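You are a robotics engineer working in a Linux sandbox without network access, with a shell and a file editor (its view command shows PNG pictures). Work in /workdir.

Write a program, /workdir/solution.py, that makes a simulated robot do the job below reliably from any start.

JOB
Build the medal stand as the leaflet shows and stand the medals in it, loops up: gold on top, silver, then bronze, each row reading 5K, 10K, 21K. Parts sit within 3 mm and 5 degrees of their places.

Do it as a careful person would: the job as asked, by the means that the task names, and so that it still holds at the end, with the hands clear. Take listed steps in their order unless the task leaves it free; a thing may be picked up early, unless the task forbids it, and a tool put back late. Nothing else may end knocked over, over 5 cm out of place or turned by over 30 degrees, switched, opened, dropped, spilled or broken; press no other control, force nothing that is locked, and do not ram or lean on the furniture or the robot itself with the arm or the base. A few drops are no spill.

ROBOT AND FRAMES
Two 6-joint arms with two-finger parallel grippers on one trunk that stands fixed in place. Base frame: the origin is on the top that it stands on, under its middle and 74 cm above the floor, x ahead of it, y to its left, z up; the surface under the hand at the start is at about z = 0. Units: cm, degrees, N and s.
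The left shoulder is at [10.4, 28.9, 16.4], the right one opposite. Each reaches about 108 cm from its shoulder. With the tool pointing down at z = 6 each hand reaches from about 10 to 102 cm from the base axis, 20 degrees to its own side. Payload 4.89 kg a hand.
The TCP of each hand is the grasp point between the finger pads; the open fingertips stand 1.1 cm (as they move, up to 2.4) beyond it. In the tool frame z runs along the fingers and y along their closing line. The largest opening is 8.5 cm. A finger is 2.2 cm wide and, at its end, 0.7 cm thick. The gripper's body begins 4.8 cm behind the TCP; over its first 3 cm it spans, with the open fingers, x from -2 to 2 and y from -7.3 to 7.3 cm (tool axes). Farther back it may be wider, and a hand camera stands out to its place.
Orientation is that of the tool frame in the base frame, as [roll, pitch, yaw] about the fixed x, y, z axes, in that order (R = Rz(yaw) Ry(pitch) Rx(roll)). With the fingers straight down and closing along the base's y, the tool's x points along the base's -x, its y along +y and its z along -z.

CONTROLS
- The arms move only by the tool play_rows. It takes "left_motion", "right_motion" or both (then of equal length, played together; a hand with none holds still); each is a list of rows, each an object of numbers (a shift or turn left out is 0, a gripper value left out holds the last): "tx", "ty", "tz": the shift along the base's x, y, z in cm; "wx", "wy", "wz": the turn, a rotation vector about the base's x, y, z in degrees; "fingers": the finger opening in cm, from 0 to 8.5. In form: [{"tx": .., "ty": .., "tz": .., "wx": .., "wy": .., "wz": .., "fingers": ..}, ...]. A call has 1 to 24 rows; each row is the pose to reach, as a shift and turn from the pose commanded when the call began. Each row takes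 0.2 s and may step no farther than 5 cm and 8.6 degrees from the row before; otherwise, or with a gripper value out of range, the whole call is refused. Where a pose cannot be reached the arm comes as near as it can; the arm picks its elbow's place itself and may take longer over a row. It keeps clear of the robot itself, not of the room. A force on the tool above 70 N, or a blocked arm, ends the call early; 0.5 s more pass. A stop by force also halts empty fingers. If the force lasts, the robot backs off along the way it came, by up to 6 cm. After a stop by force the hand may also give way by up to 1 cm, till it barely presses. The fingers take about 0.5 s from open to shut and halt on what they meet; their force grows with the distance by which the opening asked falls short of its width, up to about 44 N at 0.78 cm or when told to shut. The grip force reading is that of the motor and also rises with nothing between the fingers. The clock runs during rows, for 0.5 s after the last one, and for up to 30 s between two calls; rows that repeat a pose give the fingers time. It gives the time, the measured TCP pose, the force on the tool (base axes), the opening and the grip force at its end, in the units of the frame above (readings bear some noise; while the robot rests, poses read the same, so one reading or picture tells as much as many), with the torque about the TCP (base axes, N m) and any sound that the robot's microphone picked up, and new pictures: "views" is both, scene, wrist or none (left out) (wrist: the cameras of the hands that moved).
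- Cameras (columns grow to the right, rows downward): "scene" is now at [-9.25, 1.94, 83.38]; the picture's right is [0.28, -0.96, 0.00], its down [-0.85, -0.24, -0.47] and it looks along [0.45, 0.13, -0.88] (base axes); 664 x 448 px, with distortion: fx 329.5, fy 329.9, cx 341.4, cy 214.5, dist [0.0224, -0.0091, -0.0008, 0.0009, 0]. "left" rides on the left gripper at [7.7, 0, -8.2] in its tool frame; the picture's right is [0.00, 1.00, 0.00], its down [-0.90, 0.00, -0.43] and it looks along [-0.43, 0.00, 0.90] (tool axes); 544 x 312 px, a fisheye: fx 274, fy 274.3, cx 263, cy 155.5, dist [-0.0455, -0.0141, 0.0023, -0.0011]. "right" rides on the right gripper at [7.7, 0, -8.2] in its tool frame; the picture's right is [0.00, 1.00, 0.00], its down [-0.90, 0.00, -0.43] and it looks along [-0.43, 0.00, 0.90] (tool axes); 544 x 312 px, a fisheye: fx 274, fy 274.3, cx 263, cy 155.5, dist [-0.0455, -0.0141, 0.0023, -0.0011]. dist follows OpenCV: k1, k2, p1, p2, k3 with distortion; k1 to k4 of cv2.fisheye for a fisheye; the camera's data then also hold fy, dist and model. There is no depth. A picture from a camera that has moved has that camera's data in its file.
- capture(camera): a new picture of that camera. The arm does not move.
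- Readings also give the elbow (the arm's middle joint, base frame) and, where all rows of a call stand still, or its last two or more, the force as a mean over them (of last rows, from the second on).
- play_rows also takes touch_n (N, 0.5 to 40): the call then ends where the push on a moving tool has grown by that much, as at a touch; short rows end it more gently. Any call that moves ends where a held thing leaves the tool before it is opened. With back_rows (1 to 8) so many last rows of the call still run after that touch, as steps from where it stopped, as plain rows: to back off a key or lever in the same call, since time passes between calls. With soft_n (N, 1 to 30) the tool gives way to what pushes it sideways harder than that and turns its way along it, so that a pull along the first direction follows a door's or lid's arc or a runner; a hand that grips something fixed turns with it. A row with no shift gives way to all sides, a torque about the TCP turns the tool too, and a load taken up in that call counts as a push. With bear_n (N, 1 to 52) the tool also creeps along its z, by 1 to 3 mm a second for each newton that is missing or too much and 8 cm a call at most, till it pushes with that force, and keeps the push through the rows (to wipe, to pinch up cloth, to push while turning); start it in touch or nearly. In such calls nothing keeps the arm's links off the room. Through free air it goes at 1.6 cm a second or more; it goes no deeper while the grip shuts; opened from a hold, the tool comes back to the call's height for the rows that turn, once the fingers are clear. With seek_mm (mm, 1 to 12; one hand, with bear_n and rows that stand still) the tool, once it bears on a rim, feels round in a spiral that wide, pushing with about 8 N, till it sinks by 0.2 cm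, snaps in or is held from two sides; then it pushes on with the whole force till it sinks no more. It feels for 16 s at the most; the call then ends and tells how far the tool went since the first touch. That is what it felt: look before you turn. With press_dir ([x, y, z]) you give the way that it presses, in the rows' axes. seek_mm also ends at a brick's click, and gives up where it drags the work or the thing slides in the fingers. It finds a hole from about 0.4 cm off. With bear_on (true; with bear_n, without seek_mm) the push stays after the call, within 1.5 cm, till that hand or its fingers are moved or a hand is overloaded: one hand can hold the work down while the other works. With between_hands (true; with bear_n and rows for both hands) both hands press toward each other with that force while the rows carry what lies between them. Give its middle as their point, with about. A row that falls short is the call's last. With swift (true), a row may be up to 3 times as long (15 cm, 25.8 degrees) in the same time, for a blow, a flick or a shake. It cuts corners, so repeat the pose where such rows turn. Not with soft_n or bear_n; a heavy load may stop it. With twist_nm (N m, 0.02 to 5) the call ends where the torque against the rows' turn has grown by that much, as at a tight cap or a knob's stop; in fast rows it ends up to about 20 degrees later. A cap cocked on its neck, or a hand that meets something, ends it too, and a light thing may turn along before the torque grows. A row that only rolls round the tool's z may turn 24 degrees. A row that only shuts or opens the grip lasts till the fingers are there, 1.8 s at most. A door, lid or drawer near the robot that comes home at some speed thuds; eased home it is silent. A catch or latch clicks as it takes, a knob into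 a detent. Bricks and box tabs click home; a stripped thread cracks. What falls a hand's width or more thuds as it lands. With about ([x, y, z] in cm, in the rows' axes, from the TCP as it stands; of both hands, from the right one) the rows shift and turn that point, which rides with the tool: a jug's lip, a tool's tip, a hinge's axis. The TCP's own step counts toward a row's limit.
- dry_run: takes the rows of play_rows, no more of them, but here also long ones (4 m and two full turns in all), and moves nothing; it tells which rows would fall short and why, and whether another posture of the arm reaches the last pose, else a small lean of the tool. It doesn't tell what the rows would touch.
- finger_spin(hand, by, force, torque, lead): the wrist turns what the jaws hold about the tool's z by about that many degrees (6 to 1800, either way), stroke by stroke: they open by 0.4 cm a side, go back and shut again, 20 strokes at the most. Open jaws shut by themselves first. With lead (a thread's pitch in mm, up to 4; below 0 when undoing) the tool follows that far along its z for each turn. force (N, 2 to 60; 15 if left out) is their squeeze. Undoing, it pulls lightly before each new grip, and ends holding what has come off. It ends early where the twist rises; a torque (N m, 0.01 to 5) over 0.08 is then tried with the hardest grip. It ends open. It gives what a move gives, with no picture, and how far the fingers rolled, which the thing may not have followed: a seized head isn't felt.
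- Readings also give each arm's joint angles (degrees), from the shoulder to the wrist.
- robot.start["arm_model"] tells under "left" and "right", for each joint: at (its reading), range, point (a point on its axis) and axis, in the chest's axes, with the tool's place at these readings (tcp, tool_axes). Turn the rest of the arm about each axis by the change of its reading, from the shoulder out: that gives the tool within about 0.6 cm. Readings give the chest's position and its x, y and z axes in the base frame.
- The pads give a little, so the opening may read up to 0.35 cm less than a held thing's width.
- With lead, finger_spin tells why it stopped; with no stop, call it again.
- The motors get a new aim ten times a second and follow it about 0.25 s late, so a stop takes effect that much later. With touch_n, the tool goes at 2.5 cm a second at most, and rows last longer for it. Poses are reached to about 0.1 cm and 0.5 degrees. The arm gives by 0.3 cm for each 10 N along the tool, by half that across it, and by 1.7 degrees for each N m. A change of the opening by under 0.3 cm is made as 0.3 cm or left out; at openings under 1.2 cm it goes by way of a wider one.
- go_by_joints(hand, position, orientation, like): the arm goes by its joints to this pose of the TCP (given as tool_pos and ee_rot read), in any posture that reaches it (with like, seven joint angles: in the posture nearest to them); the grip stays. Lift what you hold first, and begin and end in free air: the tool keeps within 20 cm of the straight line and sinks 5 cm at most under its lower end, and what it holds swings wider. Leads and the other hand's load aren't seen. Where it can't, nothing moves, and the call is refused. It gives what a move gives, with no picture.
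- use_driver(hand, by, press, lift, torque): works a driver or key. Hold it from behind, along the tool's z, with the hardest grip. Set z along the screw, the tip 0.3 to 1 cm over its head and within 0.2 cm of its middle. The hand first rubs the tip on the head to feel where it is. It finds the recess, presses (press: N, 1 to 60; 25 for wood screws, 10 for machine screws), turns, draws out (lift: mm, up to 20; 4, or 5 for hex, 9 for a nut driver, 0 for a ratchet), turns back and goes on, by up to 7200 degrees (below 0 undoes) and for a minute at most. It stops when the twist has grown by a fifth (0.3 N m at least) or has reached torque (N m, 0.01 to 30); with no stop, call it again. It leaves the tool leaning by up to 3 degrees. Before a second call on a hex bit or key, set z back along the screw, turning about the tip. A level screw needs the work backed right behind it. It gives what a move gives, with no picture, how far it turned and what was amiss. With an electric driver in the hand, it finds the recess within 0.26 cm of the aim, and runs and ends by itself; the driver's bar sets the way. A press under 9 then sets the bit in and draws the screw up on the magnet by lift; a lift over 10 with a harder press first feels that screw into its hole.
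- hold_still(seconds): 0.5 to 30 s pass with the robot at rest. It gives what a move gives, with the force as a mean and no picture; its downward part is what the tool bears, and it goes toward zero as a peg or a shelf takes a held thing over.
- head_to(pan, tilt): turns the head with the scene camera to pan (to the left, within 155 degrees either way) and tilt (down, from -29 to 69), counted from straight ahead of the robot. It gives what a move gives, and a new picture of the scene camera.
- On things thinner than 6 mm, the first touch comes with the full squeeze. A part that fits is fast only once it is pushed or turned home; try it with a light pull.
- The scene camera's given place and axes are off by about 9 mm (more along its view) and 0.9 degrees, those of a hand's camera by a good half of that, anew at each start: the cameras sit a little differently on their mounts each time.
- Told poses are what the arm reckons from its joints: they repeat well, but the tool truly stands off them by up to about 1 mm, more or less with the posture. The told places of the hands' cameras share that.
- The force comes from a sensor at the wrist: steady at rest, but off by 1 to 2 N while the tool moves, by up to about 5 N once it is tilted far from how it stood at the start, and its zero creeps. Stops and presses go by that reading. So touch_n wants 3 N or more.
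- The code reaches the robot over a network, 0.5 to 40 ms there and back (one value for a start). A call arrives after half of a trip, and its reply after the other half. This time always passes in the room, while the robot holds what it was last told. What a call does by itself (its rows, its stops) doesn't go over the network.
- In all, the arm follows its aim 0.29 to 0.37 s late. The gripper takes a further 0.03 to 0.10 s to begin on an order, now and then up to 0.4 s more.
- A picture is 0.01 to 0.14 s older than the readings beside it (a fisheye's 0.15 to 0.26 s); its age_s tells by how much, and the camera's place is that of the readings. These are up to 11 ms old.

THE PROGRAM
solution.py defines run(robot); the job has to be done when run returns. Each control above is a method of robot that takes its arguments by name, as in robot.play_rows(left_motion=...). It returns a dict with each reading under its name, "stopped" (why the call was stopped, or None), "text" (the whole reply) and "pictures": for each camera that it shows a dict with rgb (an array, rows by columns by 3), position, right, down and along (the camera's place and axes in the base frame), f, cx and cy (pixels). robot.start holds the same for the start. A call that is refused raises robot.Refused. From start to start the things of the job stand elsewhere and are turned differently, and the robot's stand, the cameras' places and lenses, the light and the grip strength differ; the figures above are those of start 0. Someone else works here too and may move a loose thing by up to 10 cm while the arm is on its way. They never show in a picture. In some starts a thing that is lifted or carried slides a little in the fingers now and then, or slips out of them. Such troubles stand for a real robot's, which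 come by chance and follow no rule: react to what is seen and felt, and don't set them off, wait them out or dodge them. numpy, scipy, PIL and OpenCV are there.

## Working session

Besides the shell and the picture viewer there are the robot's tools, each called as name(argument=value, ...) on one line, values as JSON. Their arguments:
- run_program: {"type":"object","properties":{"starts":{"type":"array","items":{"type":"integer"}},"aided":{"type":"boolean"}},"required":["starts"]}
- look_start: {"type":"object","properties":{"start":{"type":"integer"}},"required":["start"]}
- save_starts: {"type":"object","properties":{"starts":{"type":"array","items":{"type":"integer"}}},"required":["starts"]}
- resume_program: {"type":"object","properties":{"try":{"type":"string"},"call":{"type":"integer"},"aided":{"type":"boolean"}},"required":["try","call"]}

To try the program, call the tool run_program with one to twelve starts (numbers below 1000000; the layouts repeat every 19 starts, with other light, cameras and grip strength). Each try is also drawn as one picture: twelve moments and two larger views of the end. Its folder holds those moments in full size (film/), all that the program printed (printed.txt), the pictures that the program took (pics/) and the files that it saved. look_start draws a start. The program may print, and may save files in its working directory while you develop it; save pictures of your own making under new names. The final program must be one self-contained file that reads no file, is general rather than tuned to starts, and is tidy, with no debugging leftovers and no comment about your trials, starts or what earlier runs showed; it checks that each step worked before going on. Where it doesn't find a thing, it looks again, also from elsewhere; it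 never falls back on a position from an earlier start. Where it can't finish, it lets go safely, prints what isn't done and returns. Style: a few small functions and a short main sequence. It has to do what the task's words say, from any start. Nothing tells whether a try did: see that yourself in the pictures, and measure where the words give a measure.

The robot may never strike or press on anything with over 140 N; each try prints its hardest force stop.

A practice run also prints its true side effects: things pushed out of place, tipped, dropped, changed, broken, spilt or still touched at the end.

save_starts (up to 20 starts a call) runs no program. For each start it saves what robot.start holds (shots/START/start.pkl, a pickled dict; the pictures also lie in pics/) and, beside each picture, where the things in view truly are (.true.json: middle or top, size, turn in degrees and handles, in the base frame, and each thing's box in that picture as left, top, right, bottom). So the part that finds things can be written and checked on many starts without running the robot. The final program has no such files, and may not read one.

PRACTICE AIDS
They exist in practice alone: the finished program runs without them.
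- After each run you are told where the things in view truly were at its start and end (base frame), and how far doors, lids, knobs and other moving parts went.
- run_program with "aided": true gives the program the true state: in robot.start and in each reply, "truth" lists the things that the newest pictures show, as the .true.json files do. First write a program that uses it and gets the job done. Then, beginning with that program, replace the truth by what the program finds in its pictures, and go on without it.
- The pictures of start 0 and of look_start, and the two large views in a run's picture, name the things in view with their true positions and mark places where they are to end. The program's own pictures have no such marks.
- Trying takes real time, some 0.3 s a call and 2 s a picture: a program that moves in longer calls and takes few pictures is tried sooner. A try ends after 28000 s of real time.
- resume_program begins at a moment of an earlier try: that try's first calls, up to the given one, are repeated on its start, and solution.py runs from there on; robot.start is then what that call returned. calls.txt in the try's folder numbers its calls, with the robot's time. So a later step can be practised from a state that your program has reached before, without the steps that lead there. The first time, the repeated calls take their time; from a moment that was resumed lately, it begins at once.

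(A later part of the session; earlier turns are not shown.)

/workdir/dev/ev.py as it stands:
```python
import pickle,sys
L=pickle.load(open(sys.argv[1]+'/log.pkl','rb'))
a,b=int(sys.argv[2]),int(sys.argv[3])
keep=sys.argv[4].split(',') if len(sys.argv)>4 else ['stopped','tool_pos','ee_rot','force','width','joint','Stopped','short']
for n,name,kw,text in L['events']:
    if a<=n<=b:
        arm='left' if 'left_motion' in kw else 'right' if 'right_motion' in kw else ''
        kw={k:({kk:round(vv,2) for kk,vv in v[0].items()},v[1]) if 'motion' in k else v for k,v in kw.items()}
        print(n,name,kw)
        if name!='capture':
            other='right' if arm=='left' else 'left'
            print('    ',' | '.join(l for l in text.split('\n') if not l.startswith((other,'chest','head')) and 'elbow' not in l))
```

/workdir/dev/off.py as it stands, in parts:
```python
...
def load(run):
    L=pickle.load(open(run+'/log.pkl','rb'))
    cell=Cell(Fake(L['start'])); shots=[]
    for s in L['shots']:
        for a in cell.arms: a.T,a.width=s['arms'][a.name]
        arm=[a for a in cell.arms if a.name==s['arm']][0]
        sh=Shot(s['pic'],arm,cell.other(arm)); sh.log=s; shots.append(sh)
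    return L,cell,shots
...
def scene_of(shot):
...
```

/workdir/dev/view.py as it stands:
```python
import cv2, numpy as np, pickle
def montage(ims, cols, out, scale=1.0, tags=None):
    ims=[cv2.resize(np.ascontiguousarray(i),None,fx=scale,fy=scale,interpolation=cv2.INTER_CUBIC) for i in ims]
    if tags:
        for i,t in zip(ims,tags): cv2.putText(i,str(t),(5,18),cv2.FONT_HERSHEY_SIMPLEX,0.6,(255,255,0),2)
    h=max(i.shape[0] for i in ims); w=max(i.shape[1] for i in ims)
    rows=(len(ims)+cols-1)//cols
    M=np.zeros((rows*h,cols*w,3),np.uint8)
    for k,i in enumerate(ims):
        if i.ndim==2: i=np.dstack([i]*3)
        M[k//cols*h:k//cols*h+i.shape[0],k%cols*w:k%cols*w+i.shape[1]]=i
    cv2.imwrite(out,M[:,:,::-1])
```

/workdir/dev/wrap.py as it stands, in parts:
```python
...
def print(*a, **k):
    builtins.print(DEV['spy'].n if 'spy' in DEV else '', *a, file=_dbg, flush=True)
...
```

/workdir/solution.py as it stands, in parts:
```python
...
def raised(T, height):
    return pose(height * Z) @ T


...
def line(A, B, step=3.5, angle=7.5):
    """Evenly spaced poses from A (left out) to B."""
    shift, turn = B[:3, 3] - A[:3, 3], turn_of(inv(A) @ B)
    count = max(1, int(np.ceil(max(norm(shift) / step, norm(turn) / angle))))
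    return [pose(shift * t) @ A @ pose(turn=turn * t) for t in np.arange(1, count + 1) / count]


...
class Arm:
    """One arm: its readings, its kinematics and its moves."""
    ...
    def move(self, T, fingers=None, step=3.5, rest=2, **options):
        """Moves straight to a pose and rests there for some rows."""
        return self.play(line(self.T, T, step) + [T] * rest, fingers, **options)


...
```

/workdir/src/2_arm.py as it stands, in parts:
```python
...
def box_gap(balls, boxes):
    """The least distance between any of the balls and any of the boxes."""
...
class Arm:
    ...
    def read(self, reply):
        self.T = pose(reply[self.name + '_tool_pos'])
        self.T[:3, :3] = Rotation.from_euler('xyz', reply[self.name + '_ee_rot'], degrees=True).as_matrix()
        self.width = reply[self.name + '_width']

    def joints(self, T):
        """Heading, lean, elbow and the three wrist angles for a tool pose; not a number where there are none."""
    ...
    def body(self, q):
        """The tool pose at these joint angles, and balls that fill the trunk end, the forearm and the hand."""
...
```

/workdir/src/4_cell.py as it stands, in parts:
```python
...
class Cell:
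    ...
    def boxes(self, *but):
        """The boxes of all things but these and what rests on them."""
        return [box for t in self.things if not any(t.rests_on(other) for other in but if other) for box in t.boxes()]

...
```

```bash
cd /workdir && export OMP_NUM_THREADS=1; python3 dev/ev.py runs/011_start1 251 258 | cut -c1-560;  python3 dev/ev.py runs/011_start1 289 298 | cut -c1-560
```

```text
251 play_rows {'left_motion': ({'tx': 0.0, 'ty': 0.0, 'tz': 3.0, 'wx': -0.0, 'wy': 0.0, 'wz': -0.0}, 5)}
     clock: 512.3 | left_tool_pos: [36.08, -30.05, 6.45] | left_ee_rot: [179.7, 0.3, -0.6] | left_force: [0.4, -0.8, -1.4] | left_torque: [0.1, 0.03, -0.03] | left_width: 2.6 | left_grip_force: 41.0 | left_joint angles: [57.3, 46.2, 0.0, 66.5, 112.8, 89.6, -123.2] | left joints allow a turn about the tool's z of: [50.0, -290.0]
253 play_rows {'left_motion': ({'tx': -2.94, 'ty': 30.88, 'tz': 42.41, 'wx': 0.13, 'wy': -0.22, 'wz': 0.12}, 20)}
     clock: 517.0 | left_tool_pos: [33.11, 0.77, 48.81] | left_ee_rot: [-179.9, 0.2, -0.6] | left_force: [-0.4, -0.2, -1.2] | left_torque: [0.02, -0.1, 0.0] | left_width: 2.6 | left_grip_force: 40.6 | left_joint angles: [40.9, 1.4, 0.0, 67.5, 68.6, 90.0, -139.7] | left joints allow a turn about the tool's z of: [30.0, -310.0]
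254 play_rows {'left_motion': ({'tx': -17.86, 'ty': 22.82, 'tz': -29.5, 'wx': -0.03, 'wy': -0.23, 'wz': 0.25}, 18)}
     clock: 521.2 | left_tool_pos: [15.24, 23.66, 19.39] | left_ee_rot: [-180.0, 0.3, 0.1] | left_force: [0.2, 0.1, 2.0] | left_torque: [0.03, 0.31, -0.01] | left_width: 2.6 | left_grip_force: 40.4 | left_joint angles: [22.3, -52.2, 0.0, 140.5, 88.0, 89.9, -157.7] | left joints allow a turn about the tool's z of: [10.0, -330.0] | the left upper arm leant on something, up to 24 N
255 play_rows {'left_motion': ({'tx': 0.01, 'ty': -0.07, 'tz': -2.41, 'wx': 0.07, 'wy': -0.33, 'wz': -0.45}, 4), 'touch_n': 8}
     clock: 523.2 | left_tool_pos: [15.24, 23.53, 17.01] | left_ee_rot: [180.0, 0.1, -0.3] | left_force: [0.2, -1.6, 2.2] | left_mean force: [0.12, -1.65, 2.34] | left_torque: [0.15, 0.3, 0.12] | left_width: 2.6 | left_grip_force: 40.7 | left_joint angles: [22.8, -51.9, 0.0, 143.9, 91.9, 89.9, -157.5] | left joints allow a turn about the tool's z of: [10.0, -330.0] | the left upper arm leant on something, up to 5 N
256 capture {'camera': 'left'}
257 play_rows {'left_motion': ({'tx': 0.0, 'ty': 0.0, 'tz': 4.0, 'wx': -0.0, 'wy': -0.0, 'wz': -0.0}, 7)}
     clock: 525.3 | left_tool_pos: [15.22, 23.59, 20.9] | left_ee_rot: [179.8, -0.4, -0.5] | left_force: [0.3, -0.9, -0.7] | left_mean force: [0.1, -0.65, -0.83] | left_torque: [0.13, 0.01, -0.02] | left_width: 2.6 | left_grip_force: 40.8 | left_joint angles: [22.8, -52.3, 0.0, 138.4, 86.6, 90.0, -157.7] | left joints allow a turn about the tool's z of: [10.0, -330.0]
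289 play_rows {'left_motion': ({'tx': -0.02, 'ty': -0.02, 'tz': -2.34, 'wx': -0.09, 'wy': -0.28, 'wz': 0.2}, 20), 'touch_n': 3.5}
     clock: 587.2 | left_tool_pos: [17.03, 22.88, 14.22] | left_ee_rot: [-179.8, 0.5, -2.2] | left_force: [0.5, 0.2, -0.6] | left_torque: [-0.04, 0.05, -0.01] | left_width: 2.6 | left_grip_force: 41.2 | left_joint angles: [22.7, -46.4, 0.0, 147.0, 100.1, 90.0, -159.5] | left joints allow a turn about the tool's z of: [10.0, -330.0] | the left upper arm leant on something, up to 13 N | stopped in row 9 (left hand): the force on the tool changed by as much as was asked; the commanded pose now lies on the row's line, as far along as the tool got
290 play_rows {'left_motion': ({'tx': 0.07, 'ty': -0.1, 'tz': 0.7, 'wx': -0.2, 'wy': -0.49, 'wz': 0.01}, 4)}
     clock: 588.6 | left_tool_pos: [17.06, 22.79, 14.88] | left_ee_rot: [-179.9, -0.2, -2.2] | left_force: [0.9, -0.6, -1.5] | left_torque: [0.06, 0.11, -0.02] | left_width: 2.6 | left_grip_force: 40.9 | left_joint angles: [23.0, -46.9, 0.0, 146.3, 99.5, 90.1, -159.2] | left joints allow a turn about the tool's z of: [10.0, -330.0] | the left upper arm leant on something, up to 11 N
291 play_rows {'left_motion': ({'tx': 0.04, 'ty': -0.01, 'tz': -2.36, 'wx': -0.07, 'wy': 0.21, 'wz': 0.01}, 20), 'touch_n': 3.5}
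     clock: 590.9 | left_tool_pos: [17.06, 22.79, 14.07] | left_ee_rot: [-179.9, -0.1, -2.1] | left_force: [0.3, -1.1, -0.1] | left_torque: [0.08, -0.02, 0.01] | left_width: 2.6 | left_grip_force: 41.3 | left_joint angles: [23.1, -46.5, 0.0, 147.4, 100.9, 90.1, -159.1] | left joints allow a turn about the tool's z of: [10.0, -330.0] | the left upper arm leant on something, up to 14 N | stopped in row 9 (left hand): the force on the tool changed by as much as was asked; the commanded pose now lies on the row's line, as far along as the tool got
292 play_rows {'left_motion': ({'tx': 0.0, 'ty': 0.0, 'tz': 0.0, 'wx': -0.0, 'wy': 0.0, 'wz': 0.0}, 3), 'bear_n': 8, 'seek_mm': 7, 'press_dir': [0, 0, -1]}
     clock: 594.8 | left_tool_pos: [17.19, 22.62, 13.81] | left_ee_rot: [179.9, -1.1, -1.2] | left_force: [-2.0, -0.6, 4.6] | left_mean force: [0.08, -1.43, 5.48] | left_torque: [0.07, -0.18, 0.03] | left_width: 2.6 | left_grip_force: 40.4 | left_joint angles: [23.6, -46.5, 0.0, 148.0, 102.6, 90.3, -157.6] | left joints allow a turn about the tool's z of: [10.0, -330.0] | the left tool went since the first touch: [0.09, -0.16, -0.29] | the left upper arm leant on something, up to 19 N | stops so far: 1 | stopped in row 3 (left hand): the arm was blocked;
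293 play_rows {'left_motion': ({'tx': 0.0, 'ty': 0.0, 'tz': 4.0, 'wx': 0.0, 'wy': 0.0, 'wz': 0.0}, 8)}
     clock: 595.6 | left_tool_pos: [17.19, 22.62, 13.8] | left_ee_rot: [179.9, -1.1, -1.2] | left_force: [-0.8, -0.8, 1.1] | left_torque: [0.12, -0.09, 0.0] | left_width: 2.6 | left_grip_force: 41.1 | left_joint angles: [23.6, -46.5, 0.0, 148.0, 102.6, 90.3, -157.6] | left joints allow a turn about the tool's z of: [10.0, -330.0] | the left upper arm leant on something, up to 19 N | stops so far: 2 | stopped in row 2 (left hand): the arm was blocked; the commanded pose is now the measured one
295 play_rows {'left_motion': ({'tx': 6.03, 'ty': -6.34, 'tz': 27.0, 'wx': 0.11, 'wy': 1.1, 'wz': 1.2}, 13)}
     clock: 597.2 | left_tool_pos: [17.12, 22.65, 30.02] | left_ee_rot: [179.3, -1.6, -1.2] | left_force: [0.8, -0.5, -1.5] | left_torque: [0.06, 0.09, -0.02] | left_width: 2.6 | left_grip_force: 40.9 | left_joint angles: [23.2, -47.2, 0.0, 124.5, 79.1, 90.0, -158.0] | left joints allow a turn about the tool's z of: [10.0, -330.0] | the left upper arm leant on something, up to 26 N | stops so far: 3 | stopped in row 6 (left hand): the arm was blocked; the commanded pose is now the measured one
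297 play_rows {'left_motion': ({'tx': 18.88, 'ty': -7.6, 'tz': -10.68, 'wx': -0.69, 'wy': 1.82, 'wz': 91.2}, 20)}
     clock: 599.6 | left_tool_pos: [21.38, 20.91, 36.91] | left_ee_rot: [179.7, -0.9, 20.3] | left_force: [0.2, -0.1, -1.2] | left_torque: [0.01, 0.0, -0.01] | left_width: 2.6 | left_grip_force: 40.3 | left_joint angles: [23.5, -37.0, 0.0, 111.3, 75.1, 90.4, -136.2] | left joints allow a turn about the tool's z of: [30.0, -310.0] | the left upper arm leant on something, up to 29 N | stops so far: 4 | stopped in row 7 (left hand): the arm was blocked; the commanded pose is now the measured one
```

View /workdir/runs/011_start1/film.png

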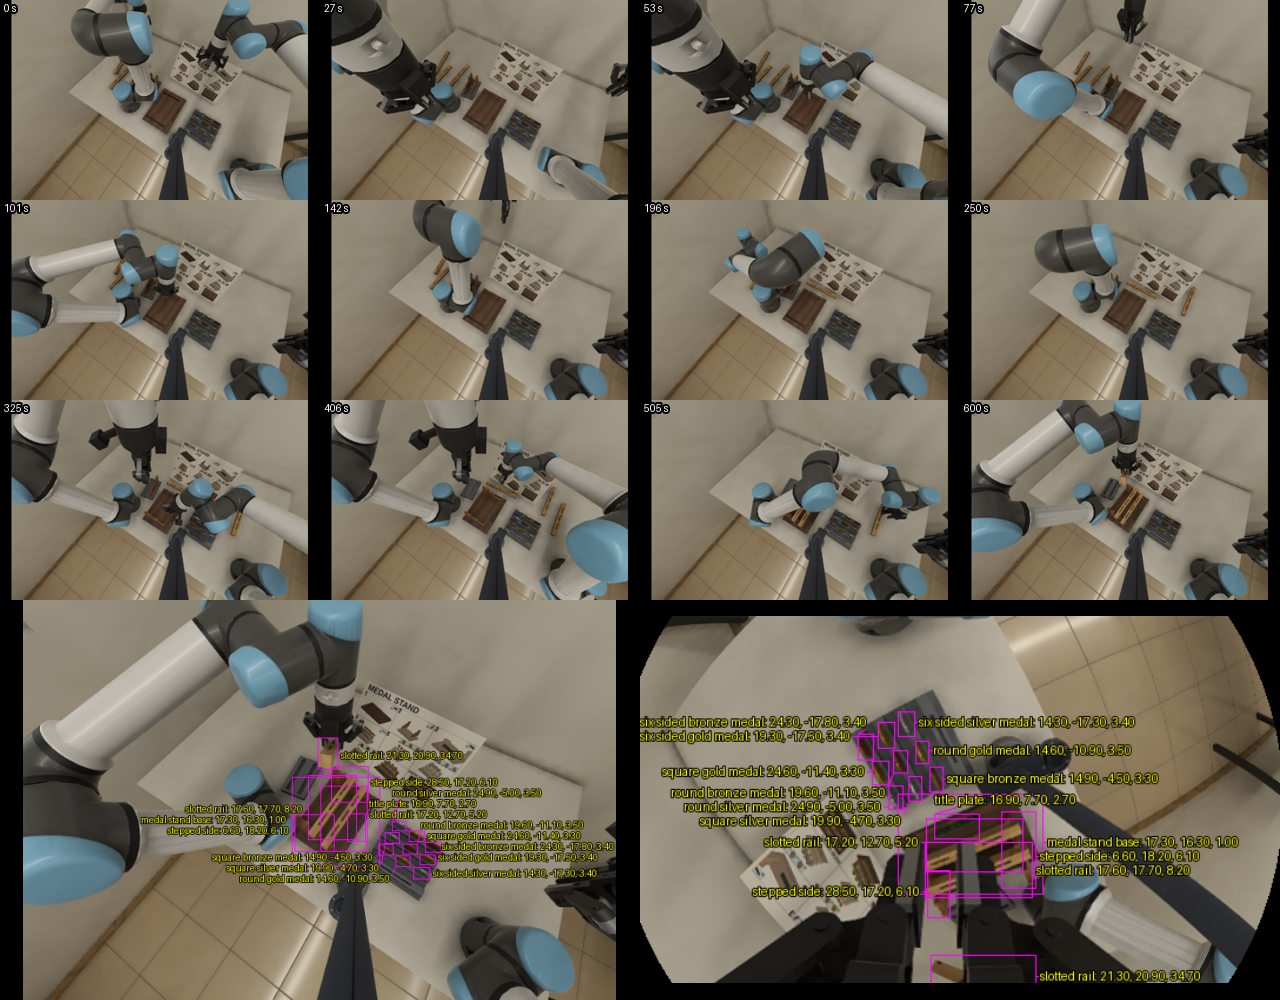

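```bash
cd /workdir && export OMP_NUM_THREADS=1; cat dev/plan.py; cat > dev/t27.py <<'EOF'
exec(open('/workdir/dev/off.py').read())
L,cell,shots=load('runs/011_start1')
print([a.foot for a in cell.arms])
sh=[s for s in shots if s.log['n']==256][0]
things=scene_of(sh); arm=sh.arm
cell.things=[t for t in things if not getattr(t,'held',0)]
q=arm.joints(sh.tool); print(q)
T,near,fore,hand=arm.body(q)
for t in cell.things:
    g=[box_gap(near[i:i+1],t.boxes()) for i in range(len(near))]
    if min(g)<3: print(t.name,t.middle,np.round(min(g),2),np.argmin(g))
for h in range(-90,60,5):
    q2=q.copy(); q2[0]=h
    print(h, round(box_gap(arm.body(q2)[1][4:9],cell.boxes()),2),end=' | ')
EOF
python3 dev/t27.py
```

```text
exec(open('/workdir/dev/off.py').read())
import json
def setup(st):
    start=pickle.load(open(f'/workdir/shots/{st}/start.pkl','rb'))
    tr=json.load(open(glob.glob(f'/workdir/shots/{st}/pics/*scene*.true.json')[0])); tr=tr if isinstance(tr,list) else tr['things']
    cell,kit=Cell(Fake(start)),Kit()
    base,srack,sides,rails,mrack,plate,medals=truth_things(tr)
    kit.base.place,kit.side_rack.place,kit.medal_rack.place=base.T,srack.T,mrack.T
    if len(rails)<3: rails.append(Thing('',RAIL,flat(30,48,0,0)))
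    for a,b in zip(kit.rails,rails): a.place=b.T
    for t,n in zip(kit.medals,['silver 10K','gold 5K','bronze 21K','gold 10K','bronze 5K','silver 21K','bronze 10K','gold 21K','silver 5K']): t.name,t.shape=n+' medal',MEDALS[n.split()[1]]
    front=max(np.r_[apply(base.T,[(x,y,0) for x in(-14.5,14.5) for y in (-10,10)]),apply(mrack.T,[(x,y,0) for x in(-10,10) for y in (-10,10)])][:,0])
    cell.things=kit.all+[Thing('leaflet',LEAFLET,flat(front+4,base.T[1,3]-5,0,0))]
    for a in cell.arms: a.width=1.6; a.T=a.body(PARKED+(a.inward*60,0,0,0,0,0))[0]; a.parked=a.balls()
    return cell,kit
if __name__=='__main__':
  for st in eval(sys.argv[1]):
    cell,kit=setup(st); out=[]; t0=time.time(); steps=leaflet_steps(kit)
    def bring(cell,part,seat):
        w=next(ways(cell,part,seat),None)
        out.append(('*' if not seat.holder else '')+(f"{w[0].name[0]}{w[1].cost:.1f}"+(f"h{max(T[2,3] for T in w[3]):.0f}" if w[3] else 'HAND') if w else 'NONE'))
        if w: cell.active=w[0]
        part.put(seat.at(0),seat.holder); return True
    check=lambda *a:None
    build(cell,kit,steps)
    print(st,*out,f'{time.time()-t0:.0f}s',flush=True)
[array([ 5.98, 42.  , 16.39]), array([  5.98, -42.  ,  16.39])]
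[ -22.881  -51.852  143.922   -0.092   -0.038 -157.419]
side [ 4.174 18.661  6.005] 0.66 8
-90 10.76 | -85 10.46 | -80 10.14 | -75 9.7 | -70 9.05 | -65 8.41 | -60 7.75 | -55 6.81 | -50 5.88 | -45 4.97 | -40 4.09 | -35 3.04 | -30 1.98 | -25 1.02 | -20 0.21 | -15 -0.37 | -10 -0.65 | -5 -0.67 | 0 -0.55 | 5 -0.1 | 10 0.61 | 15 1.5 | 20 2.51 | 25 3.6 | 30 4.48 | 35 5.38 | 40 5.54 | 45 5.09 | 50 4.9 | 55 4.99 | 
```

```bash
cd /workdir && ls runs/011_start1/film; python3 -c "
import cv2,glob
f=sorted(glob.glob('runs/011_start1/film/*'))
print(f)
im=cv2.imread(f[-1] if 'png' in f[-1] else f[-2]); print(im.shape)
"; grep -c "leant" runs/*/calls.txt | grep -v ":0"; python3 - <<'EOF'
import pickle,glob,re
for f in sorted(glob.glob('/workdir/runs/*/log.pkl')):
    try: L=pickle.load(open(f,'rb'))
    except Exception as e: continue
    for n,name,kw,text in L.get('events',[]):
        if 'leant' in text or 'blocked' in text:
            arm='left' if 'left_motion' in kw else 'right'
            print(f.split('/')[-2],n,[l for l in text.split('\n') if 'leant' in l or 'blocked' in l or l.startswith(arm+'_joint') or l.startswith(arm+'_tool')])
EOF
```

```text
00_0s.png
01_27s.png
02_53s.png
03_77s.png
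04_101s.png
05_142s.png
06_196s.png
07_250s.png
08_325s.png
09_406s.png
10_505s.png
11_600s.png
['runs/011_start1/film/00_0s.png', 'runs/011_start1/film/01_27s.png', 'runs/011_start1/film/02_53s.png', 'runs/011_start1/film/03_77s.png', 'runs/011_start1/film/04_101s.png', 'runs/011_start1/film/05_142s.png', 'runs/011_start1/film/06_196s.png', 'runs/011_start1/film/07_250s.png', 'runs/011_start1/film/08_325s.png', 'runs/011_start1/film/09_406s.png', 'runs/011_start1/film/10_505s.png', 'runs/011_start1/film/11_600s.png']
(400, 640, 3)Traceback (most recent call last):
  File "<stdin>", line 5, in <module>
AttributeError: 'list' object has no attribute 'get'
```

```bash
cd /workdir && python3 - <<'EOF'
import pickle,glob,re
for f in sorted(glob.glob('/workdir/runs/*/log.pkl')):
    try: L=pickle.load(open(f,'rb')); L['events']
    except Exception as e: continue
    for n,name,kw,text in L.get('events',[]):
        if 'leant' in text or 'blocked' in text:
            arm='left' if 'left_motion' in kw else 'right'
            print(f.split('/')[-2],n,[l[:110] for l in text.split('\n') if 'leant' in l or 'blocked' in l or l.startswith(arm+'_joint') or l.startswith(arm+'_tool')])
EOF
python3 -c "
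import cv2,numpy as np
a=cv2.imread('runs/011_start1/film/11_600s.png'); b=cv2.imread('runs/011_start1/film/10_505s.png')
cv2.imwrite('pics/m.png',np.hstack([cv2.resize(x[130:330,170:430],None,fx=2.5,fy=2.5,interpolation=cv2.INTER_CUBIC) for x in (b,a)]))"
```

```text
010_start17 242 ['left_tool_pos: [37.43, 28.82, 36.97]', 'left_joint angles: [-1.5, -21.6, 0.0, 102.9, 76.6, 88.6, 41.2]', 'the left upper arm leant on something, up to 7 N']
011_start1 254 ['left_tool_pos: [15.24, 23.66, 19.39]', 'left_joint angles: [22.3, -52.2, 0.0, 140.5, 88.0, 89.9, -157.7]', 'the left upper arm leant on something, up to 24 N']
011_start1 255 ['left_tool_pos: [15.24, 23.53, 17.01]', 'left_joint angles: [22.8, -51.9, 0.0, 143.9, 91.9, 89.9, -157.5]', 'the left upper arm leant on something, up to 5 N']
011_start1 259 ['left_tool_pos: [21.5, 17.07, 40.79]', 'left_joint angles: [31.2, -29.9, 0.0, 102.4, 72.4, 90.2, -148.9]', 'the left upper arm leant on something, up to 10 N']
011_start1 268 ['left_tool_pos: [17.19, 22.85, 17.03]', 'left_joint angles: [21.8, -47.7, 0.0, 143.2, 95.3, 89.5, -160.5]', 'the left upper arm leant on something, up to 5 N']
011_start1 270 ['left_tool_pos: [17.19, 22.79, 15.12]', 'left_joint angles: [23.5, -46.2, 0.0, 145.7, 99.3, 90.6, -158.3]', 'the left upper arm leant on something, up to 8 N']
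011_start1 272 ['left_tool_pos: [17.67, 23.18, 16.43]', 'left_joint angles: [20.6, -47.6, 0.0, 144.1, 96.5, 89.8, -161.8]', 'the left upper arm leant on something, up to 22 N']
011_start1 273 ['left_tool_pos: [17.74, 23.16, 14.61]', 'left_joint angles: [20.7, -46.9, 0.0, 146.6, 99.8, 89.8, -161.5]', 'the left upper arm leant on something, up to 28 N']
011_start1 274 ['left_tool_pos: [17.08, 22.86, 14.92]', 'left_joint angles: [22.3, -47.4, 0.0, 146.3, 99.0, 89.8, -160.0]', 'the left upper arm leant on something, up to 5 N']
011_start1 275 ['left_tool_pos: [17.13, 22.82, 14.1]', 'left_joint angles: [22.9, -46.2, 0.0, 147.2, 100.8, 90.1, -159.3]', 'the left upper arm leant on something, up to 11 N']
011_start1 276 ['left_tool_pos: [17.08, 22.64, 14.9]', 'left_joint angles: [23.4, -46.2, 0.0, 146.0, 99.6, 90.1, -158.9]', 'the left upper arm leant on something, up to 16 N']
011_start1 277 ['left_tool_pos: [17.06, 22.62, 13.95]', 'left_joint angles: [23.6, -46.4, 0.0, 147.6, 101.8, 90.2, -158.7]', 'the left upper arm leant on something, up to 16 N']
011_start1 278 ['left_tool_pos: [17.14, 22.89, 14.91]', 'left_joint angles: [22.5, -46.8, 0.0, 146.1, 99.1, 90.1, -159.3]', 'the left upper arm leant on something, up to 14 N']
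011_start1 279 ['left_tool_pos: [17.17, 22.9, 14.13]', 'left_joint angles: [22.5, -46.1, 0.0, 147.1, 100.4, 90.0, -159.2]', 'the left upper arm leant on something, up to 9 N']
011_start1 280 ['left_tool_pos: [16.88, 22.83, 14.88]', 'left_joint angles: [22.9, -47.7, 0.0, 146.5, 99.2, 89.9, -159.6]', 'the left upper arm leant on something, up to 11 N']
011_start1 281 ['left_tool_pos: [16.97, 22.73, 14.12]', 'left_joint angles: [23.1, -46.7, 0.0, 147.3, 100.7, 89.9, -159.3]', 'the left upper arm leant on something, up to 17 N']
011_start1 282 ['left_tool_pos: [17.2, 22.74, 14.96]', 'left_joint angles: [22.8, -47.0, 0.0, 146.2, 99.6, 89.9, -159.7]', 'the left upper arm leant on something, up to 12 N']
011_start1 283 ['left_tool_pos: [17.21, 22.66, 14.01]', 'left_joint angles: [23.0, -46.5, 0.0, 147.6, 101.7, 90.0, -159.4]', 'the left upper arm leant on something, up to 12 N']
011_start1 284 ['left_tool_pos: [17.21, 22.91, 14.94]', 'left_joint angles: [22.6, -46.5, 0.0, 146.0, 99.1, 90.2, -159.4]', 'the left upper arm leant on something, up to 9 N']
011_start1 285 ['left_tool_pos: [17.2, 22.94, 14.12]', 'left_joint angles: [22.6, -46.2, 0.0, 147.1, 100.6, 90.2, -159.4]', 'the left upper arm leant on something, up to 8 N']
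011_start1 286 ['left_tool_pos: [16.94, 22.63, 14.96]', 'left_joint angles: [23.3, -46.8, 0.0, 146.1, 99.3, 89.9, -159.2]', 'the left upper arm leant on something, up to 10 N']
011_start1 287 ['left_tool_pos: [16.94, 22.62, 14.09]', 'left_joint angles: [23.3, -46.4, 0.0, 147.3, 101.0, 89.9, -158.6]', 'the left upper arm leant on something, up to 19 N']
011_start1 288 ['left_tool_pos: [17.0, 22.92, 14.98]', 'left_joint angles: [22.7, -46.9, 0.0, 146.0, 98.8, 90.1, -159.7]', 'the left upper arm leant on something, up to 14 N']
011_start1 289 ['left_tool_pos: [17.03, 22.88, 14.22]', 'left_joint angles: [22.7, -46.4, 0.0, 147.0, 100.1, 90.0, -159.5]', 'the left upper arm leant on something, up to 13 N']
011_start1 290 ['left_tool_pos: [17.06, 22.79, 14.88]', 'left_joint angles: [23.0, -46.9, 0.0, 146.3, 99.5, 90.1, -159.2]', 'the left upper arm leant on something, up to 11 N']
011_start1 291 ['left_tool_pos: [17.06, 22.79, 14.07]', 'left_joint angles: [23.1, -46.5, 0.0, 147.4, 100.9, 90.1, -159.1]', 'the left upper arm leant on something, up to 14 N']
011_start1 292 ['left_tool_pos: [17.19, 22.62, 13.81]', 'left_joint angles: [23.6, -46.5, 0.0, 148.0, 102.6, 90.3, -157.6]', 'the left upper arm leant on something, up to 19 N', 'stopped in row 3 (left hand): the arm was blocked; the commanded pose is now the measured one']
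011_start1 293 ['left_tool_pos: [17.19, 22.62, 13.8]', 'left_joint angles: [23.6, -46.5, 0.0, 148.0, 102.6, 90.3, -157.6]', 'the left upper arm leant on something, up to 19 N', 'stopped in row 2 (left hand): the arm was blocked; the commanded pose is now the measured one']
011_start1 295 ['left_tool_pos: [17.12, 22.65, 30.02]', 'left_joint angles: [23.2, -47.2, 0.0, 124.5, 79.1, 90.0, -158.0]', 'the left upper arm leant on something, up to 26 N', 'stopped in row 6 (left hand): the arm was blocked; the commanded pose is now the measured one']
011_start1 297 ['left_tool_pos: [21.38, 20.91, 36.91]', 'left_joint angles: [23.5, -37.0, 0.0, 111.3, 75.1, 90.4, -136.2]', 'the left upper arm leant on something, up to 29 N', 'stopped in row 7 (left hand): the arm was blocked; the commanded pose is now the measured one']
011_start15 189 ['left_tool_pos: [20.82, 27.33, 39.43]', 'left_joint angles: [2.2, -30.0, 0.0, 101.6, 47.9, 88.4, 3.0]', 'the left upper arm leant on something, up to 7 N']
011_start15 600 ['left_tool_pos: [67.06, 22.46, 26.83]', 'left_joint angles: [3.4, 30.2, 0.0, 60.2, 71.3, 84.0, 106.8]', 'the left wrist leant on something, up to 56 N', 'stopped in row 8 (left hand): the arm was blocked (hand on something outside); the commanded pose is now the m']
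011_start15 602 ['left_tool_pos: [21.46, 7.98, 52.91]', 'left_joint angles: [43.4, -9.2, 0.0, 69.2, 54.2, 88.4, 31.8]', 'the left wrist leant on something, up to 33 N']
```

View /workdir/pics/m.png

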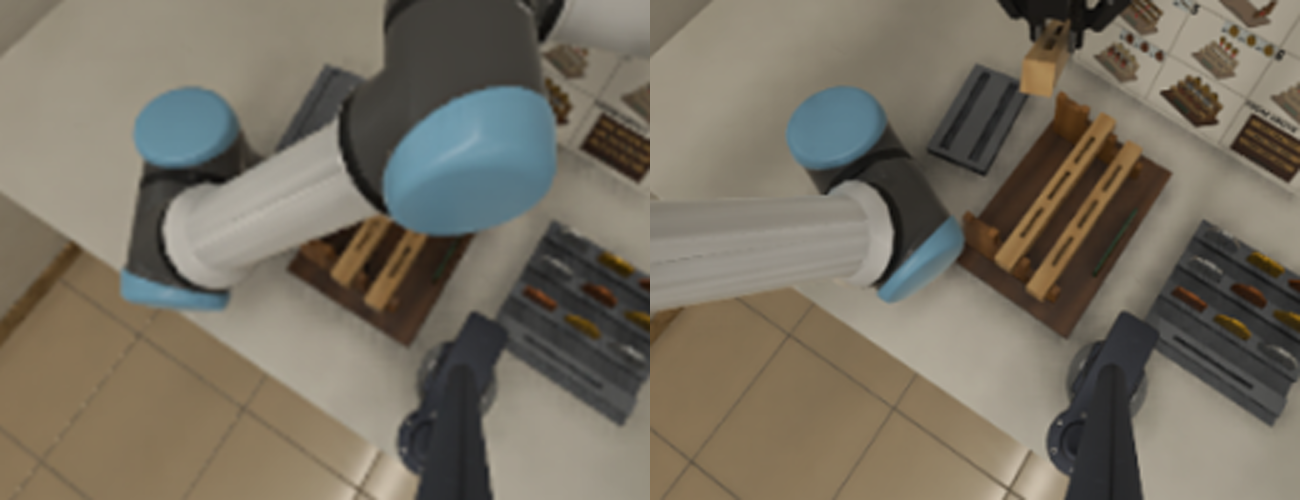

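```bash
cd /workdir && export OMP_NUM_THREADS=1; python3 dev/ev.py runs/011_start1 240 246 | cut -c1-330; cat > dev/e8.py <<'EOF'

def run(robot):
    start=dict(robot.start); start['arm_model']={'left':{'point':[[5.98,42,16.39]]},'right':{'point':[[5.98,-42,16.39]]}}; start['chest position']=[0,0,0]
    class R:
        pass
    r=R(); r.start=start; r.play_rows=robot.play_rows; r.dry_run=robot.dry_run
    arm=Arm(r,'left')
    def goq(q,**k):
        a=arm.joints(arm.T); n=2+int(np.abs(q-a).sum()/6)
        poses=[arm.body(x)[0] for x in np.linspace(a,q,n)[1:]]
        text=''
        while poses:
            poses=line(arm.T,poses[0],4.8,8.3)+poses[1:]
            rows,poses=arm.rows(poses[:20]),poses[20:]
            rep=robot.play_rows(left_motion=rows+rows[-1:]*(not poses)); arm.read(rep); text+=rep['text']
        return [l for l in text.split('\n') if 'leant' in l or 'stopped' in l or 'reach' in l]
    arm.move(raised(arm.T,25))
    for lean,elbow in ((25,55),(0,75),(-25,95),(-50,115),(-10,80)):
        goq(np.array([-48,lean,elbow,0,0,0.]))
        for h in np.arange(-42,0,1.5):
            m=goq(np.array([h,lean,elbow,0,0,0.]))
            if m:
                print(lean,h,arm.joints(arm.T).round(1),m); break
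        else: print(lean,'free')
        goq(np.array([-48,lean,elbow,0,0,0.]))
EOF
cat src/[1-2]*.py dev/e8.py > solution.py
```

```text
241 play_rows {'right_motion': ({'tx': -15.82, 'ty': -28.88, 'tz': 33.73, 'wx': -14.1, 'wy': -14.22, 'wz': 29.81}, 20)}
     clock: 496.2 | right_tool_pos: [4.45, -17.97, 57.13] | right_ee_rot: [179.8, -0.2, -119.8] | right_force: [0.9, 0.4, -0.2] | right_mean force: [0.45, -0.15, -0.32] | right_torque: [-0.05, 0.1, -0.03] | right_width: 1.24 | right_grip_force: 0.0 | right_joint angles: [59.7, -26.0, 0.0, 72.9, 46.7, 89.8, -0.5] | right joints a
243 play_rows {'left_motion': ({'tx': 30.61, 'ty': -46.64, 'tz': -38.68, 'wx': -0.21, 'wy': 0.12, 'wz': -114.0, 'fingers': 3.4}, 20)}
     clock: 500.9 | left_tool_pos: [35.05, -28.79, 18.42] | left_ee_rot: [-179.9, 0.0, 6.0] | left_force: [-0.2, 0.2, 0.1] | left_torque: [-0.05, -0.03, -0.01] | left_width: 3.44 | left_grip_force: 0.1 | left_joint angles: [57.6, 39.0, 0.0, 61.0, 99.9, 90.1, -116.4] | left joints allow a turn about the tool's z of: [50.0, -290.0
244 play_rows {'left_motion': ({'tx': 0.95, 'ty': -1.21, 'tz': -3.51, 'wx': -0.1, 'wy': -0.01, 'wz': -6.0, 'fingers': 3.4}, 2)}
     clock: 501.9 | left_tool_pos: [36.0, -29.95, 14.87] | left_ee_rot: [180.0, -0.1, -0.1] | left_force: [-0.3, 0.3, 0.1] | left_torque: [-0.04, -0.08, 0.02] | left_width: 3.44 | left_grip_force: 0.0 | left_joint angles: [57.5, 42.3, 0.0, 60.7, 103.0, 90.1, -122.6] | left joints allow a turn about the tool's z of: [50.0, -290.0
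245 play_rows {'left_motion': ({'tx': 0.0, 'ty': -0.05, 'tz': -4.47, 'wx': 0.0, 'wy': 0.1, 'wz': 0.1}, 6), 'touch_n': 8}
     clock: 504.7 | left_tool_pos: [35.91, -30.04, 10.45] | left_ee_rot: [180.0, -0.1, -0.1] | left_force: [0.0, -0.2, 0.5] | left_mean force: [0.01, -0.12, 0.43] | left_torque: [0.03, -0.03, 0.02] | left_width: 3.44 | left_grip_force: 0.0 | left_joint angles: [57.6, 44.1, 0.0, 64.1, 108.3, 90.1, -122.5] | left joints allow a tu
```

resume_program(try="011_start1", call=247)

```text
start 1: the program crashed; ended at 525 s after 14 calls; force stops 0; side effects: md side0 is still touched; picture: runs/012_start1/film.png
truly, at the start (base frame, cm): medal stand base middle [15.3, 17.2, 1.0], turned 0.0 degrees; stepped side middle [24.1, 38.3, 6.1], turned -83.0 degrees; stepped side middle [24.8, 33.4, 6.1], turned -83.0 degrees; slotted rail middle [33.0, 72.4, 1.4], turned -167.0 degrees; slotted rail middle [29.3, 51.3, 1.4], turned 178.0 degrees; slotted rail middle [20.5, 63.1, 1.4], turned 0.0 degrees; title plate middle [9.6, -10.7, 2.3], turned -93.0 degrees; round bronze medal middle [19.6, -11.1, 3.5], turned -93.0 degrees; six sided bronze medal middle [24.3, -17.8, 3.4], turned -93.0 degrees; square bronze medal middle [14.9, -4.5, 3.3], turned -93.0 degrees; round silver medal middle [24.9, -5.0, 3.5], turned -93.0 degrees; six sided silver medal middle [14.3, -17.3, 3.4], turned -93.0 degrees; square silver medal middle [19.9, -4.7, 3.3], turned -93.0 degrees; round gold medal middle [14.6, -10.9, 3.5], turned -93.0 degrees; six sided gold medal middle [19.3, -17.5, 3.4], turned -93.0 degrees; square gold medal middle [24.6, -11.4, 3.3], turned -93.0 degrees
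truly, at the end (base frame, cm): medal stand base middle [15.2, 17.1, 1.0], turned 0.0 degrees; stepped side middle [4.7, 18.7, 6.1], turned 0.0 degrees; stepped side middle [26.7, 18.6, 6.1], turned 0.0 degrees; slotted rail middle [15.5, 13.6, 5.2], turned 179.0 degrees; slotted rail middle [36.1, -30.0, 1.4], turned 0.0 degrees; slotted rail middle [15.9, 18.6, 8.2], turned 0.0 degrees; title plate middle [15.2, 8.7, 2.7], turned 0.0 degrees; round bronze medal middle [19.6, -11.1, 3.5], turned -93.0 degrees; six sided bronze medal middle [24.3, -17.8, 3.4], turned -93.0 degrees; square bronze medal middle [14.9, -4.5, 3.3], turned -93.0 degrees; round silver medal middle [24.9, -5.0, 3.5], turned -93.0 degrees; six sided silver medal middle [14.3, -17.3, 3.4], turned -93.0 degrees; square silver medal middle [19.9, -4.7, 3.3], turned -93.0 degrees; round gold medal middle [14.6, -10.9, 3.5], turned -93.0 degrees; six sided gold medal middle [19.3, -17.5, 3.4], turned -93.0 degrees; square gold medal middle [24.6, -11.4, 3.3], turned -93.0 degrees
25 -28.5 [-29.9  25.   55.   -0.   -0.5  -0.3] ['the left upper arm leant on something, up to 20 N', 'stopped in row 1 (left hand): the arm was blocked; the commanded pose is now the measured one']
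Traceback (most recent call last):
  File "solution.py", line 377, in run
    goq(np.array([-48,lean,elbow,0,0,0.]))
    ~~~^^^^^^^^^^^^^^^^^^^^^^^^^^^^^^^^^^^
  File "solution.py", line 367, in goq
    rep=robot.play_rows(left_motion=rows+rows[-1:]*(not poses)); arm.read(rep); text+=rep['text']
Refused: row 3 steps farther than a row can; nothing moved
```

```bash
cd /workdir && export OMP_NUM_THREADS=1; python3 dev/ev.py runs/011_start15 176 189 | cut -c1-420; python3 dev/ev.py runs/011_start15 597 602 | cut -c1-420; python3 - <<'EOF'
import pickle
L=pickle.load(open('/workdir/runs/011_start15/log.pkl','rb'))
print(L['start']['arm_model']['left']['point'][0], [ (n,T[:3,3].round(1)) for n,T,h in L['shots'][-1]['things'] if 'leaf' in n])
EOF
```

```text
177 play_rows {'left_motion': ({'tx': -13.36, 'ty': 31.34, 'tz': 42.63, 'wx': -9.92, 'wy': 17.25, 'wz': -0.41}, 20)}
     clock: 326.4 | left_tool_pos: [4.46, 17.92, 57.17] | left_ee_rot: [-179.8, -0.2, 119.8] | left_force: [0.4, 0.6, 0.0] | left_torque: [-0.07, 0.05, -0.03] | left_width: 1.24 | left_grip_force: 0.0 | left_joint angles: [59.8, -25.9, 0.0, 72.8, 46.8, 89.8, -0.4] | left joints allow a turn about the tool's z of: [170.0, -170.0]
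178 play_rows {'left_motion': ({'tx': -0.05, 'ty': 0.02, 'tz': -0.03, 'wx': -0.07, 'wy': -0.27, 'wz': 0.2}, 2)}
     clock: 327.5 | left_tool_pos: [4.47, 17.91, 57.16] | left_ee_rot: [-179.9, -0.2, 119.8] | left_force: [0.4, 0.3, 0.3] | left_torque: [-0.02, 0.05, -0.03] | left_width: 1.24 | left_grip_force: 0.2 | left_joint angles: [59.8, -25.9, 0.0, 72.8, 46.8, 89.9, -0.4] | left joints allow a turn about the tool's z of: [170.0, -170.0]
180 play_rows {'left_motion': ({'tx': 19.18, 'ty': 9.31, 'tz': -41.94, 'wx': 12.43, 'wy': 21.67, 'wz': 60.31, 'fingers': 3.4}, 20)}
     clock: 344.1 | left_tool_pos: [23.59, 27.22, 15.14] | left_ee_rot: [179.8, -23.9, -178.7] | left_force: [-0.3, 1.5, 1.7] | left_torque: [-0.14, -0.11, 0.07] | left_width: 3.44 | left_grip_force: 0.0 | left_joint angles: [2.5, -24.8, 0.0, 135.2, 86.5, 88.6, 3.5] | left joints allow a turn about the tool's z of: [170.0, -170.0]
181 play_rows {'left_motion': ({'tx': 0.06, 'ty': -0.0, 'tz': -5.05, 'wx': -0.18, 'wy': 0.12, 'wz': -0.17}, 6), 'touch_n': 8}
     clock: 347.1 | left_tool_pos: [23.64, 27.24, 10.13] | left_ee_rot: [179.8, -23.9, -178.7] | left_force: [-0.6, 2.0, 1.5] | left_mean force: [-0.51, 1.68, 1.5] | left_torque: [-0.21, -0.16, 0.1] | left_width: 3.44 | left_grip_force: 0.1 | left_joint angles: [2.5, -20.4, 0.0, 141.0, 96.7, 88.6, 3.5] | left joints allow a turn about the tool's z of: [170.0, -170.0]
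183 capture {'camera': 'left'}
184 play_rows {'left_motion': ({'tx': -2.15, 'ty': 0.02, 'tz': -5.11, 'wx': -0.19, 'wy': 0.1, 'wz': -0.2}, 6), 'touch_n': 6}
     clock: 350.0 | left_tool_pos: [21.53, 27.2, 5.02] | left_ee_rot: [179.8, -24.0, -179.2] | left_force: [-0.3, 1.0, 2.2] | left_torque: [-0.07, -0.16, 0.04] | left_width: 3.44 | left_grip_force: 0.0 | left_joint angles: [2.9, -17.2, 0.0, 148.4, 107.2, 88.7, 3.4] | left joints allow a turn about the tool's z of: [170.0, -170.0]
185 play_rows {'left_motion': ({'tx': -0.65, 'ty': 0.05, 'tz': -1.37, 'wx': -0.18, 'wy': -0.0, 'wz': 0.3}, 6), 'touch_n': 4}
     clock: 351.8 | left_tool_pos: [20.85, 27.36, 3.62] | left_ee_rot: [-179.7, -24.0, -178.9] | left_force: [0.1, 1.6, 1.5] | left_mean force: [-0.01, 1.64, 1.47] | left_torque: [-0.15, -0.07, 0.08] | left_width: 3.44 | left_grip_force: 0.1 | left_joint angles: [2.2, -16.3, 0.0, 150.6, 110.3, 88.4, 3.0] | left joints allow a turn about the tool's z of: [170.0, -170.0]
186 play_rows {'left_motion': ({'tx': 0.0, 'ty': 0.0, 'tz': 0.0, 'wx': -0.0, 'wy': 0.0, 'wz': -0.0, 'fingers': 0}, 2)}
     clock: 353.0 | left_tool_pos: [20.85, 27.36, 3.63] | left_ee_rot: [-179.7, -24.0, -178.9] | left_force: [-1.6, 1.9, 4.8] | left_mean force: [-0.37, 1.48, 2.53] | left_torque: [-0.18, -0.29, 0.11] | left_width: 2.6 | left_grip_force: 42.2 | left_joint angles: [2.1, -16.3, 0.0, 150.6, 110.3, 88.4, 2.9] | left joints allow a turn about the tool's z of: [170.0, -170.0]
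187 play_rows {'left_motion': ({'tx': 0.0, 'ty': 0.0, 'tz': 3.0, 'wx': -0.0, 'wy': 0.0, 'wz': -0.0}, 5)}
     clock: 354.7 | left_tool_pos: [20.86, 27.34, 6.65] | left_ee_rot: [-179.7, -23.9, -178.9] | left_force: [-0.3, 2.1, 0.1] | left_torque: [-0.23, -0.12, 0.1] | left_width: 2.6 | left_grip_force: 42.9 | left_joint angles: [2.2, -21.6, 0.0, 147.7, 102.2, 88.4, 3.0] | left joints allow a turn about the tool's z of: [170.0, -170.0]
189 play_rows {'left_motion': ({'tx': 3.2, 'ty': -1.33, 'tz': 37.41, 'wx': -9.27, 'wy': -11.82, 'wz': -54.64}, 20)}
     clock: 358.8 | left_tool_pos: [20.82, 27.33, 39.43] | left_ee_rot: [-179.7, -23.7, -178.9] | left_force: [-0.3, 1.9, 0.8] | left_torque: [-0.2, -0.07, 0.07] | left_width: 0.0 | left_grip_force: 31.5 | left_joint angles: [2.2, -30.0, 0.0, 101.6, 47.9, 88.4, 3.0] | left joints allow a turn about the tool's z of: [170.0, -170.0] | the left upper arm leant on something, up to 7 N | heard: thud | stopped in row 8 (le
597 play_rows {'left_motion': ({'tx': 2.43, 'ty': -2.1, 'tz': -2.55, 'wx': 5.23, 'wy': 4.43, 'wz': 11.71, 'fingers': 1.2}, 6)}
     clock: 1191.5 | left_tool_pos: [60.16, 8.95, 26.68] | left_ee_rot: [159.9, -0.3, -105.1] | left_force: [-0.6, 1.0, 1.4] | left_mean force: [-0.26, 0.81, 1.17] | left_torque: [-0.07, -0.12, 0.03] | left_width: 1.24 | left_grip_force: 0.0 | left_joint angles: [18.6, 30.5, 0.0, 59.7, 70.1, 88.5, 93.2] | left joints allow a turn about the tool's z of: [260.0, -80.0]
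598 capture {'camera': 'left'}
600 play_rows {'left_motion': ({'tx': 7.38, 'ty': 14.3, 'tz': -0.03, 'wx': 0.3, 'wy': -0.1, 'wz': 30.1, 'fingers': 1.2}, 9)}
     clock: 1193.7 | left_tool_pos: [67.06, 22.46, 26.83] | left_ee_rot: [159.9, 0.0, -75.6] | left_force: [-0.5, 1.1, 1.0] | left_mean force: [0.08, 2.47, 1.11] | left_torque: [-0.12, -0.1, 0.03] | left_width: 1.24 | left_grip_force: 0.1 | left_joint angles: [3.4, 30.2, 0.0, 60.2, 71.3, 84.0, 106.8] | left joints allow a turn about the tool's z of: [280.0, -60.0] | the left wrist leant on something, up to 56 N | har
602 play_rows {'left_motion': ({'tx': -45.57, 'ty': -14.44, 'tz': 26.13, 'wx': -20.15, 'wy': -11.34, 'wz': -113.6}, 20)}
     clock: 1198.5 | left_tool_pos: [21.46, 7.98, 52.91] | left_ee_rot: [178.3, -5.7, 168.5] | left_force: [-0.1, 0.2, 0.2] | left_torque: [0.03, 0.01, -0.03] | left_width: 1.24 | left_grip_force: 0.0 | left_joint angles: [43.4, -9.2, 0.0, 69.2, 54.2, 88.4, 31.8] | left joints allow a turn about the tool's z of: [200.0, -140.0] | the left wrist leant on something, up to 33 N | hardest press of base, trunk or arm so f
[6.0, 42.0, 0.0] [('leaflet', array([ 49. , -15.6,   0. ]))]
```

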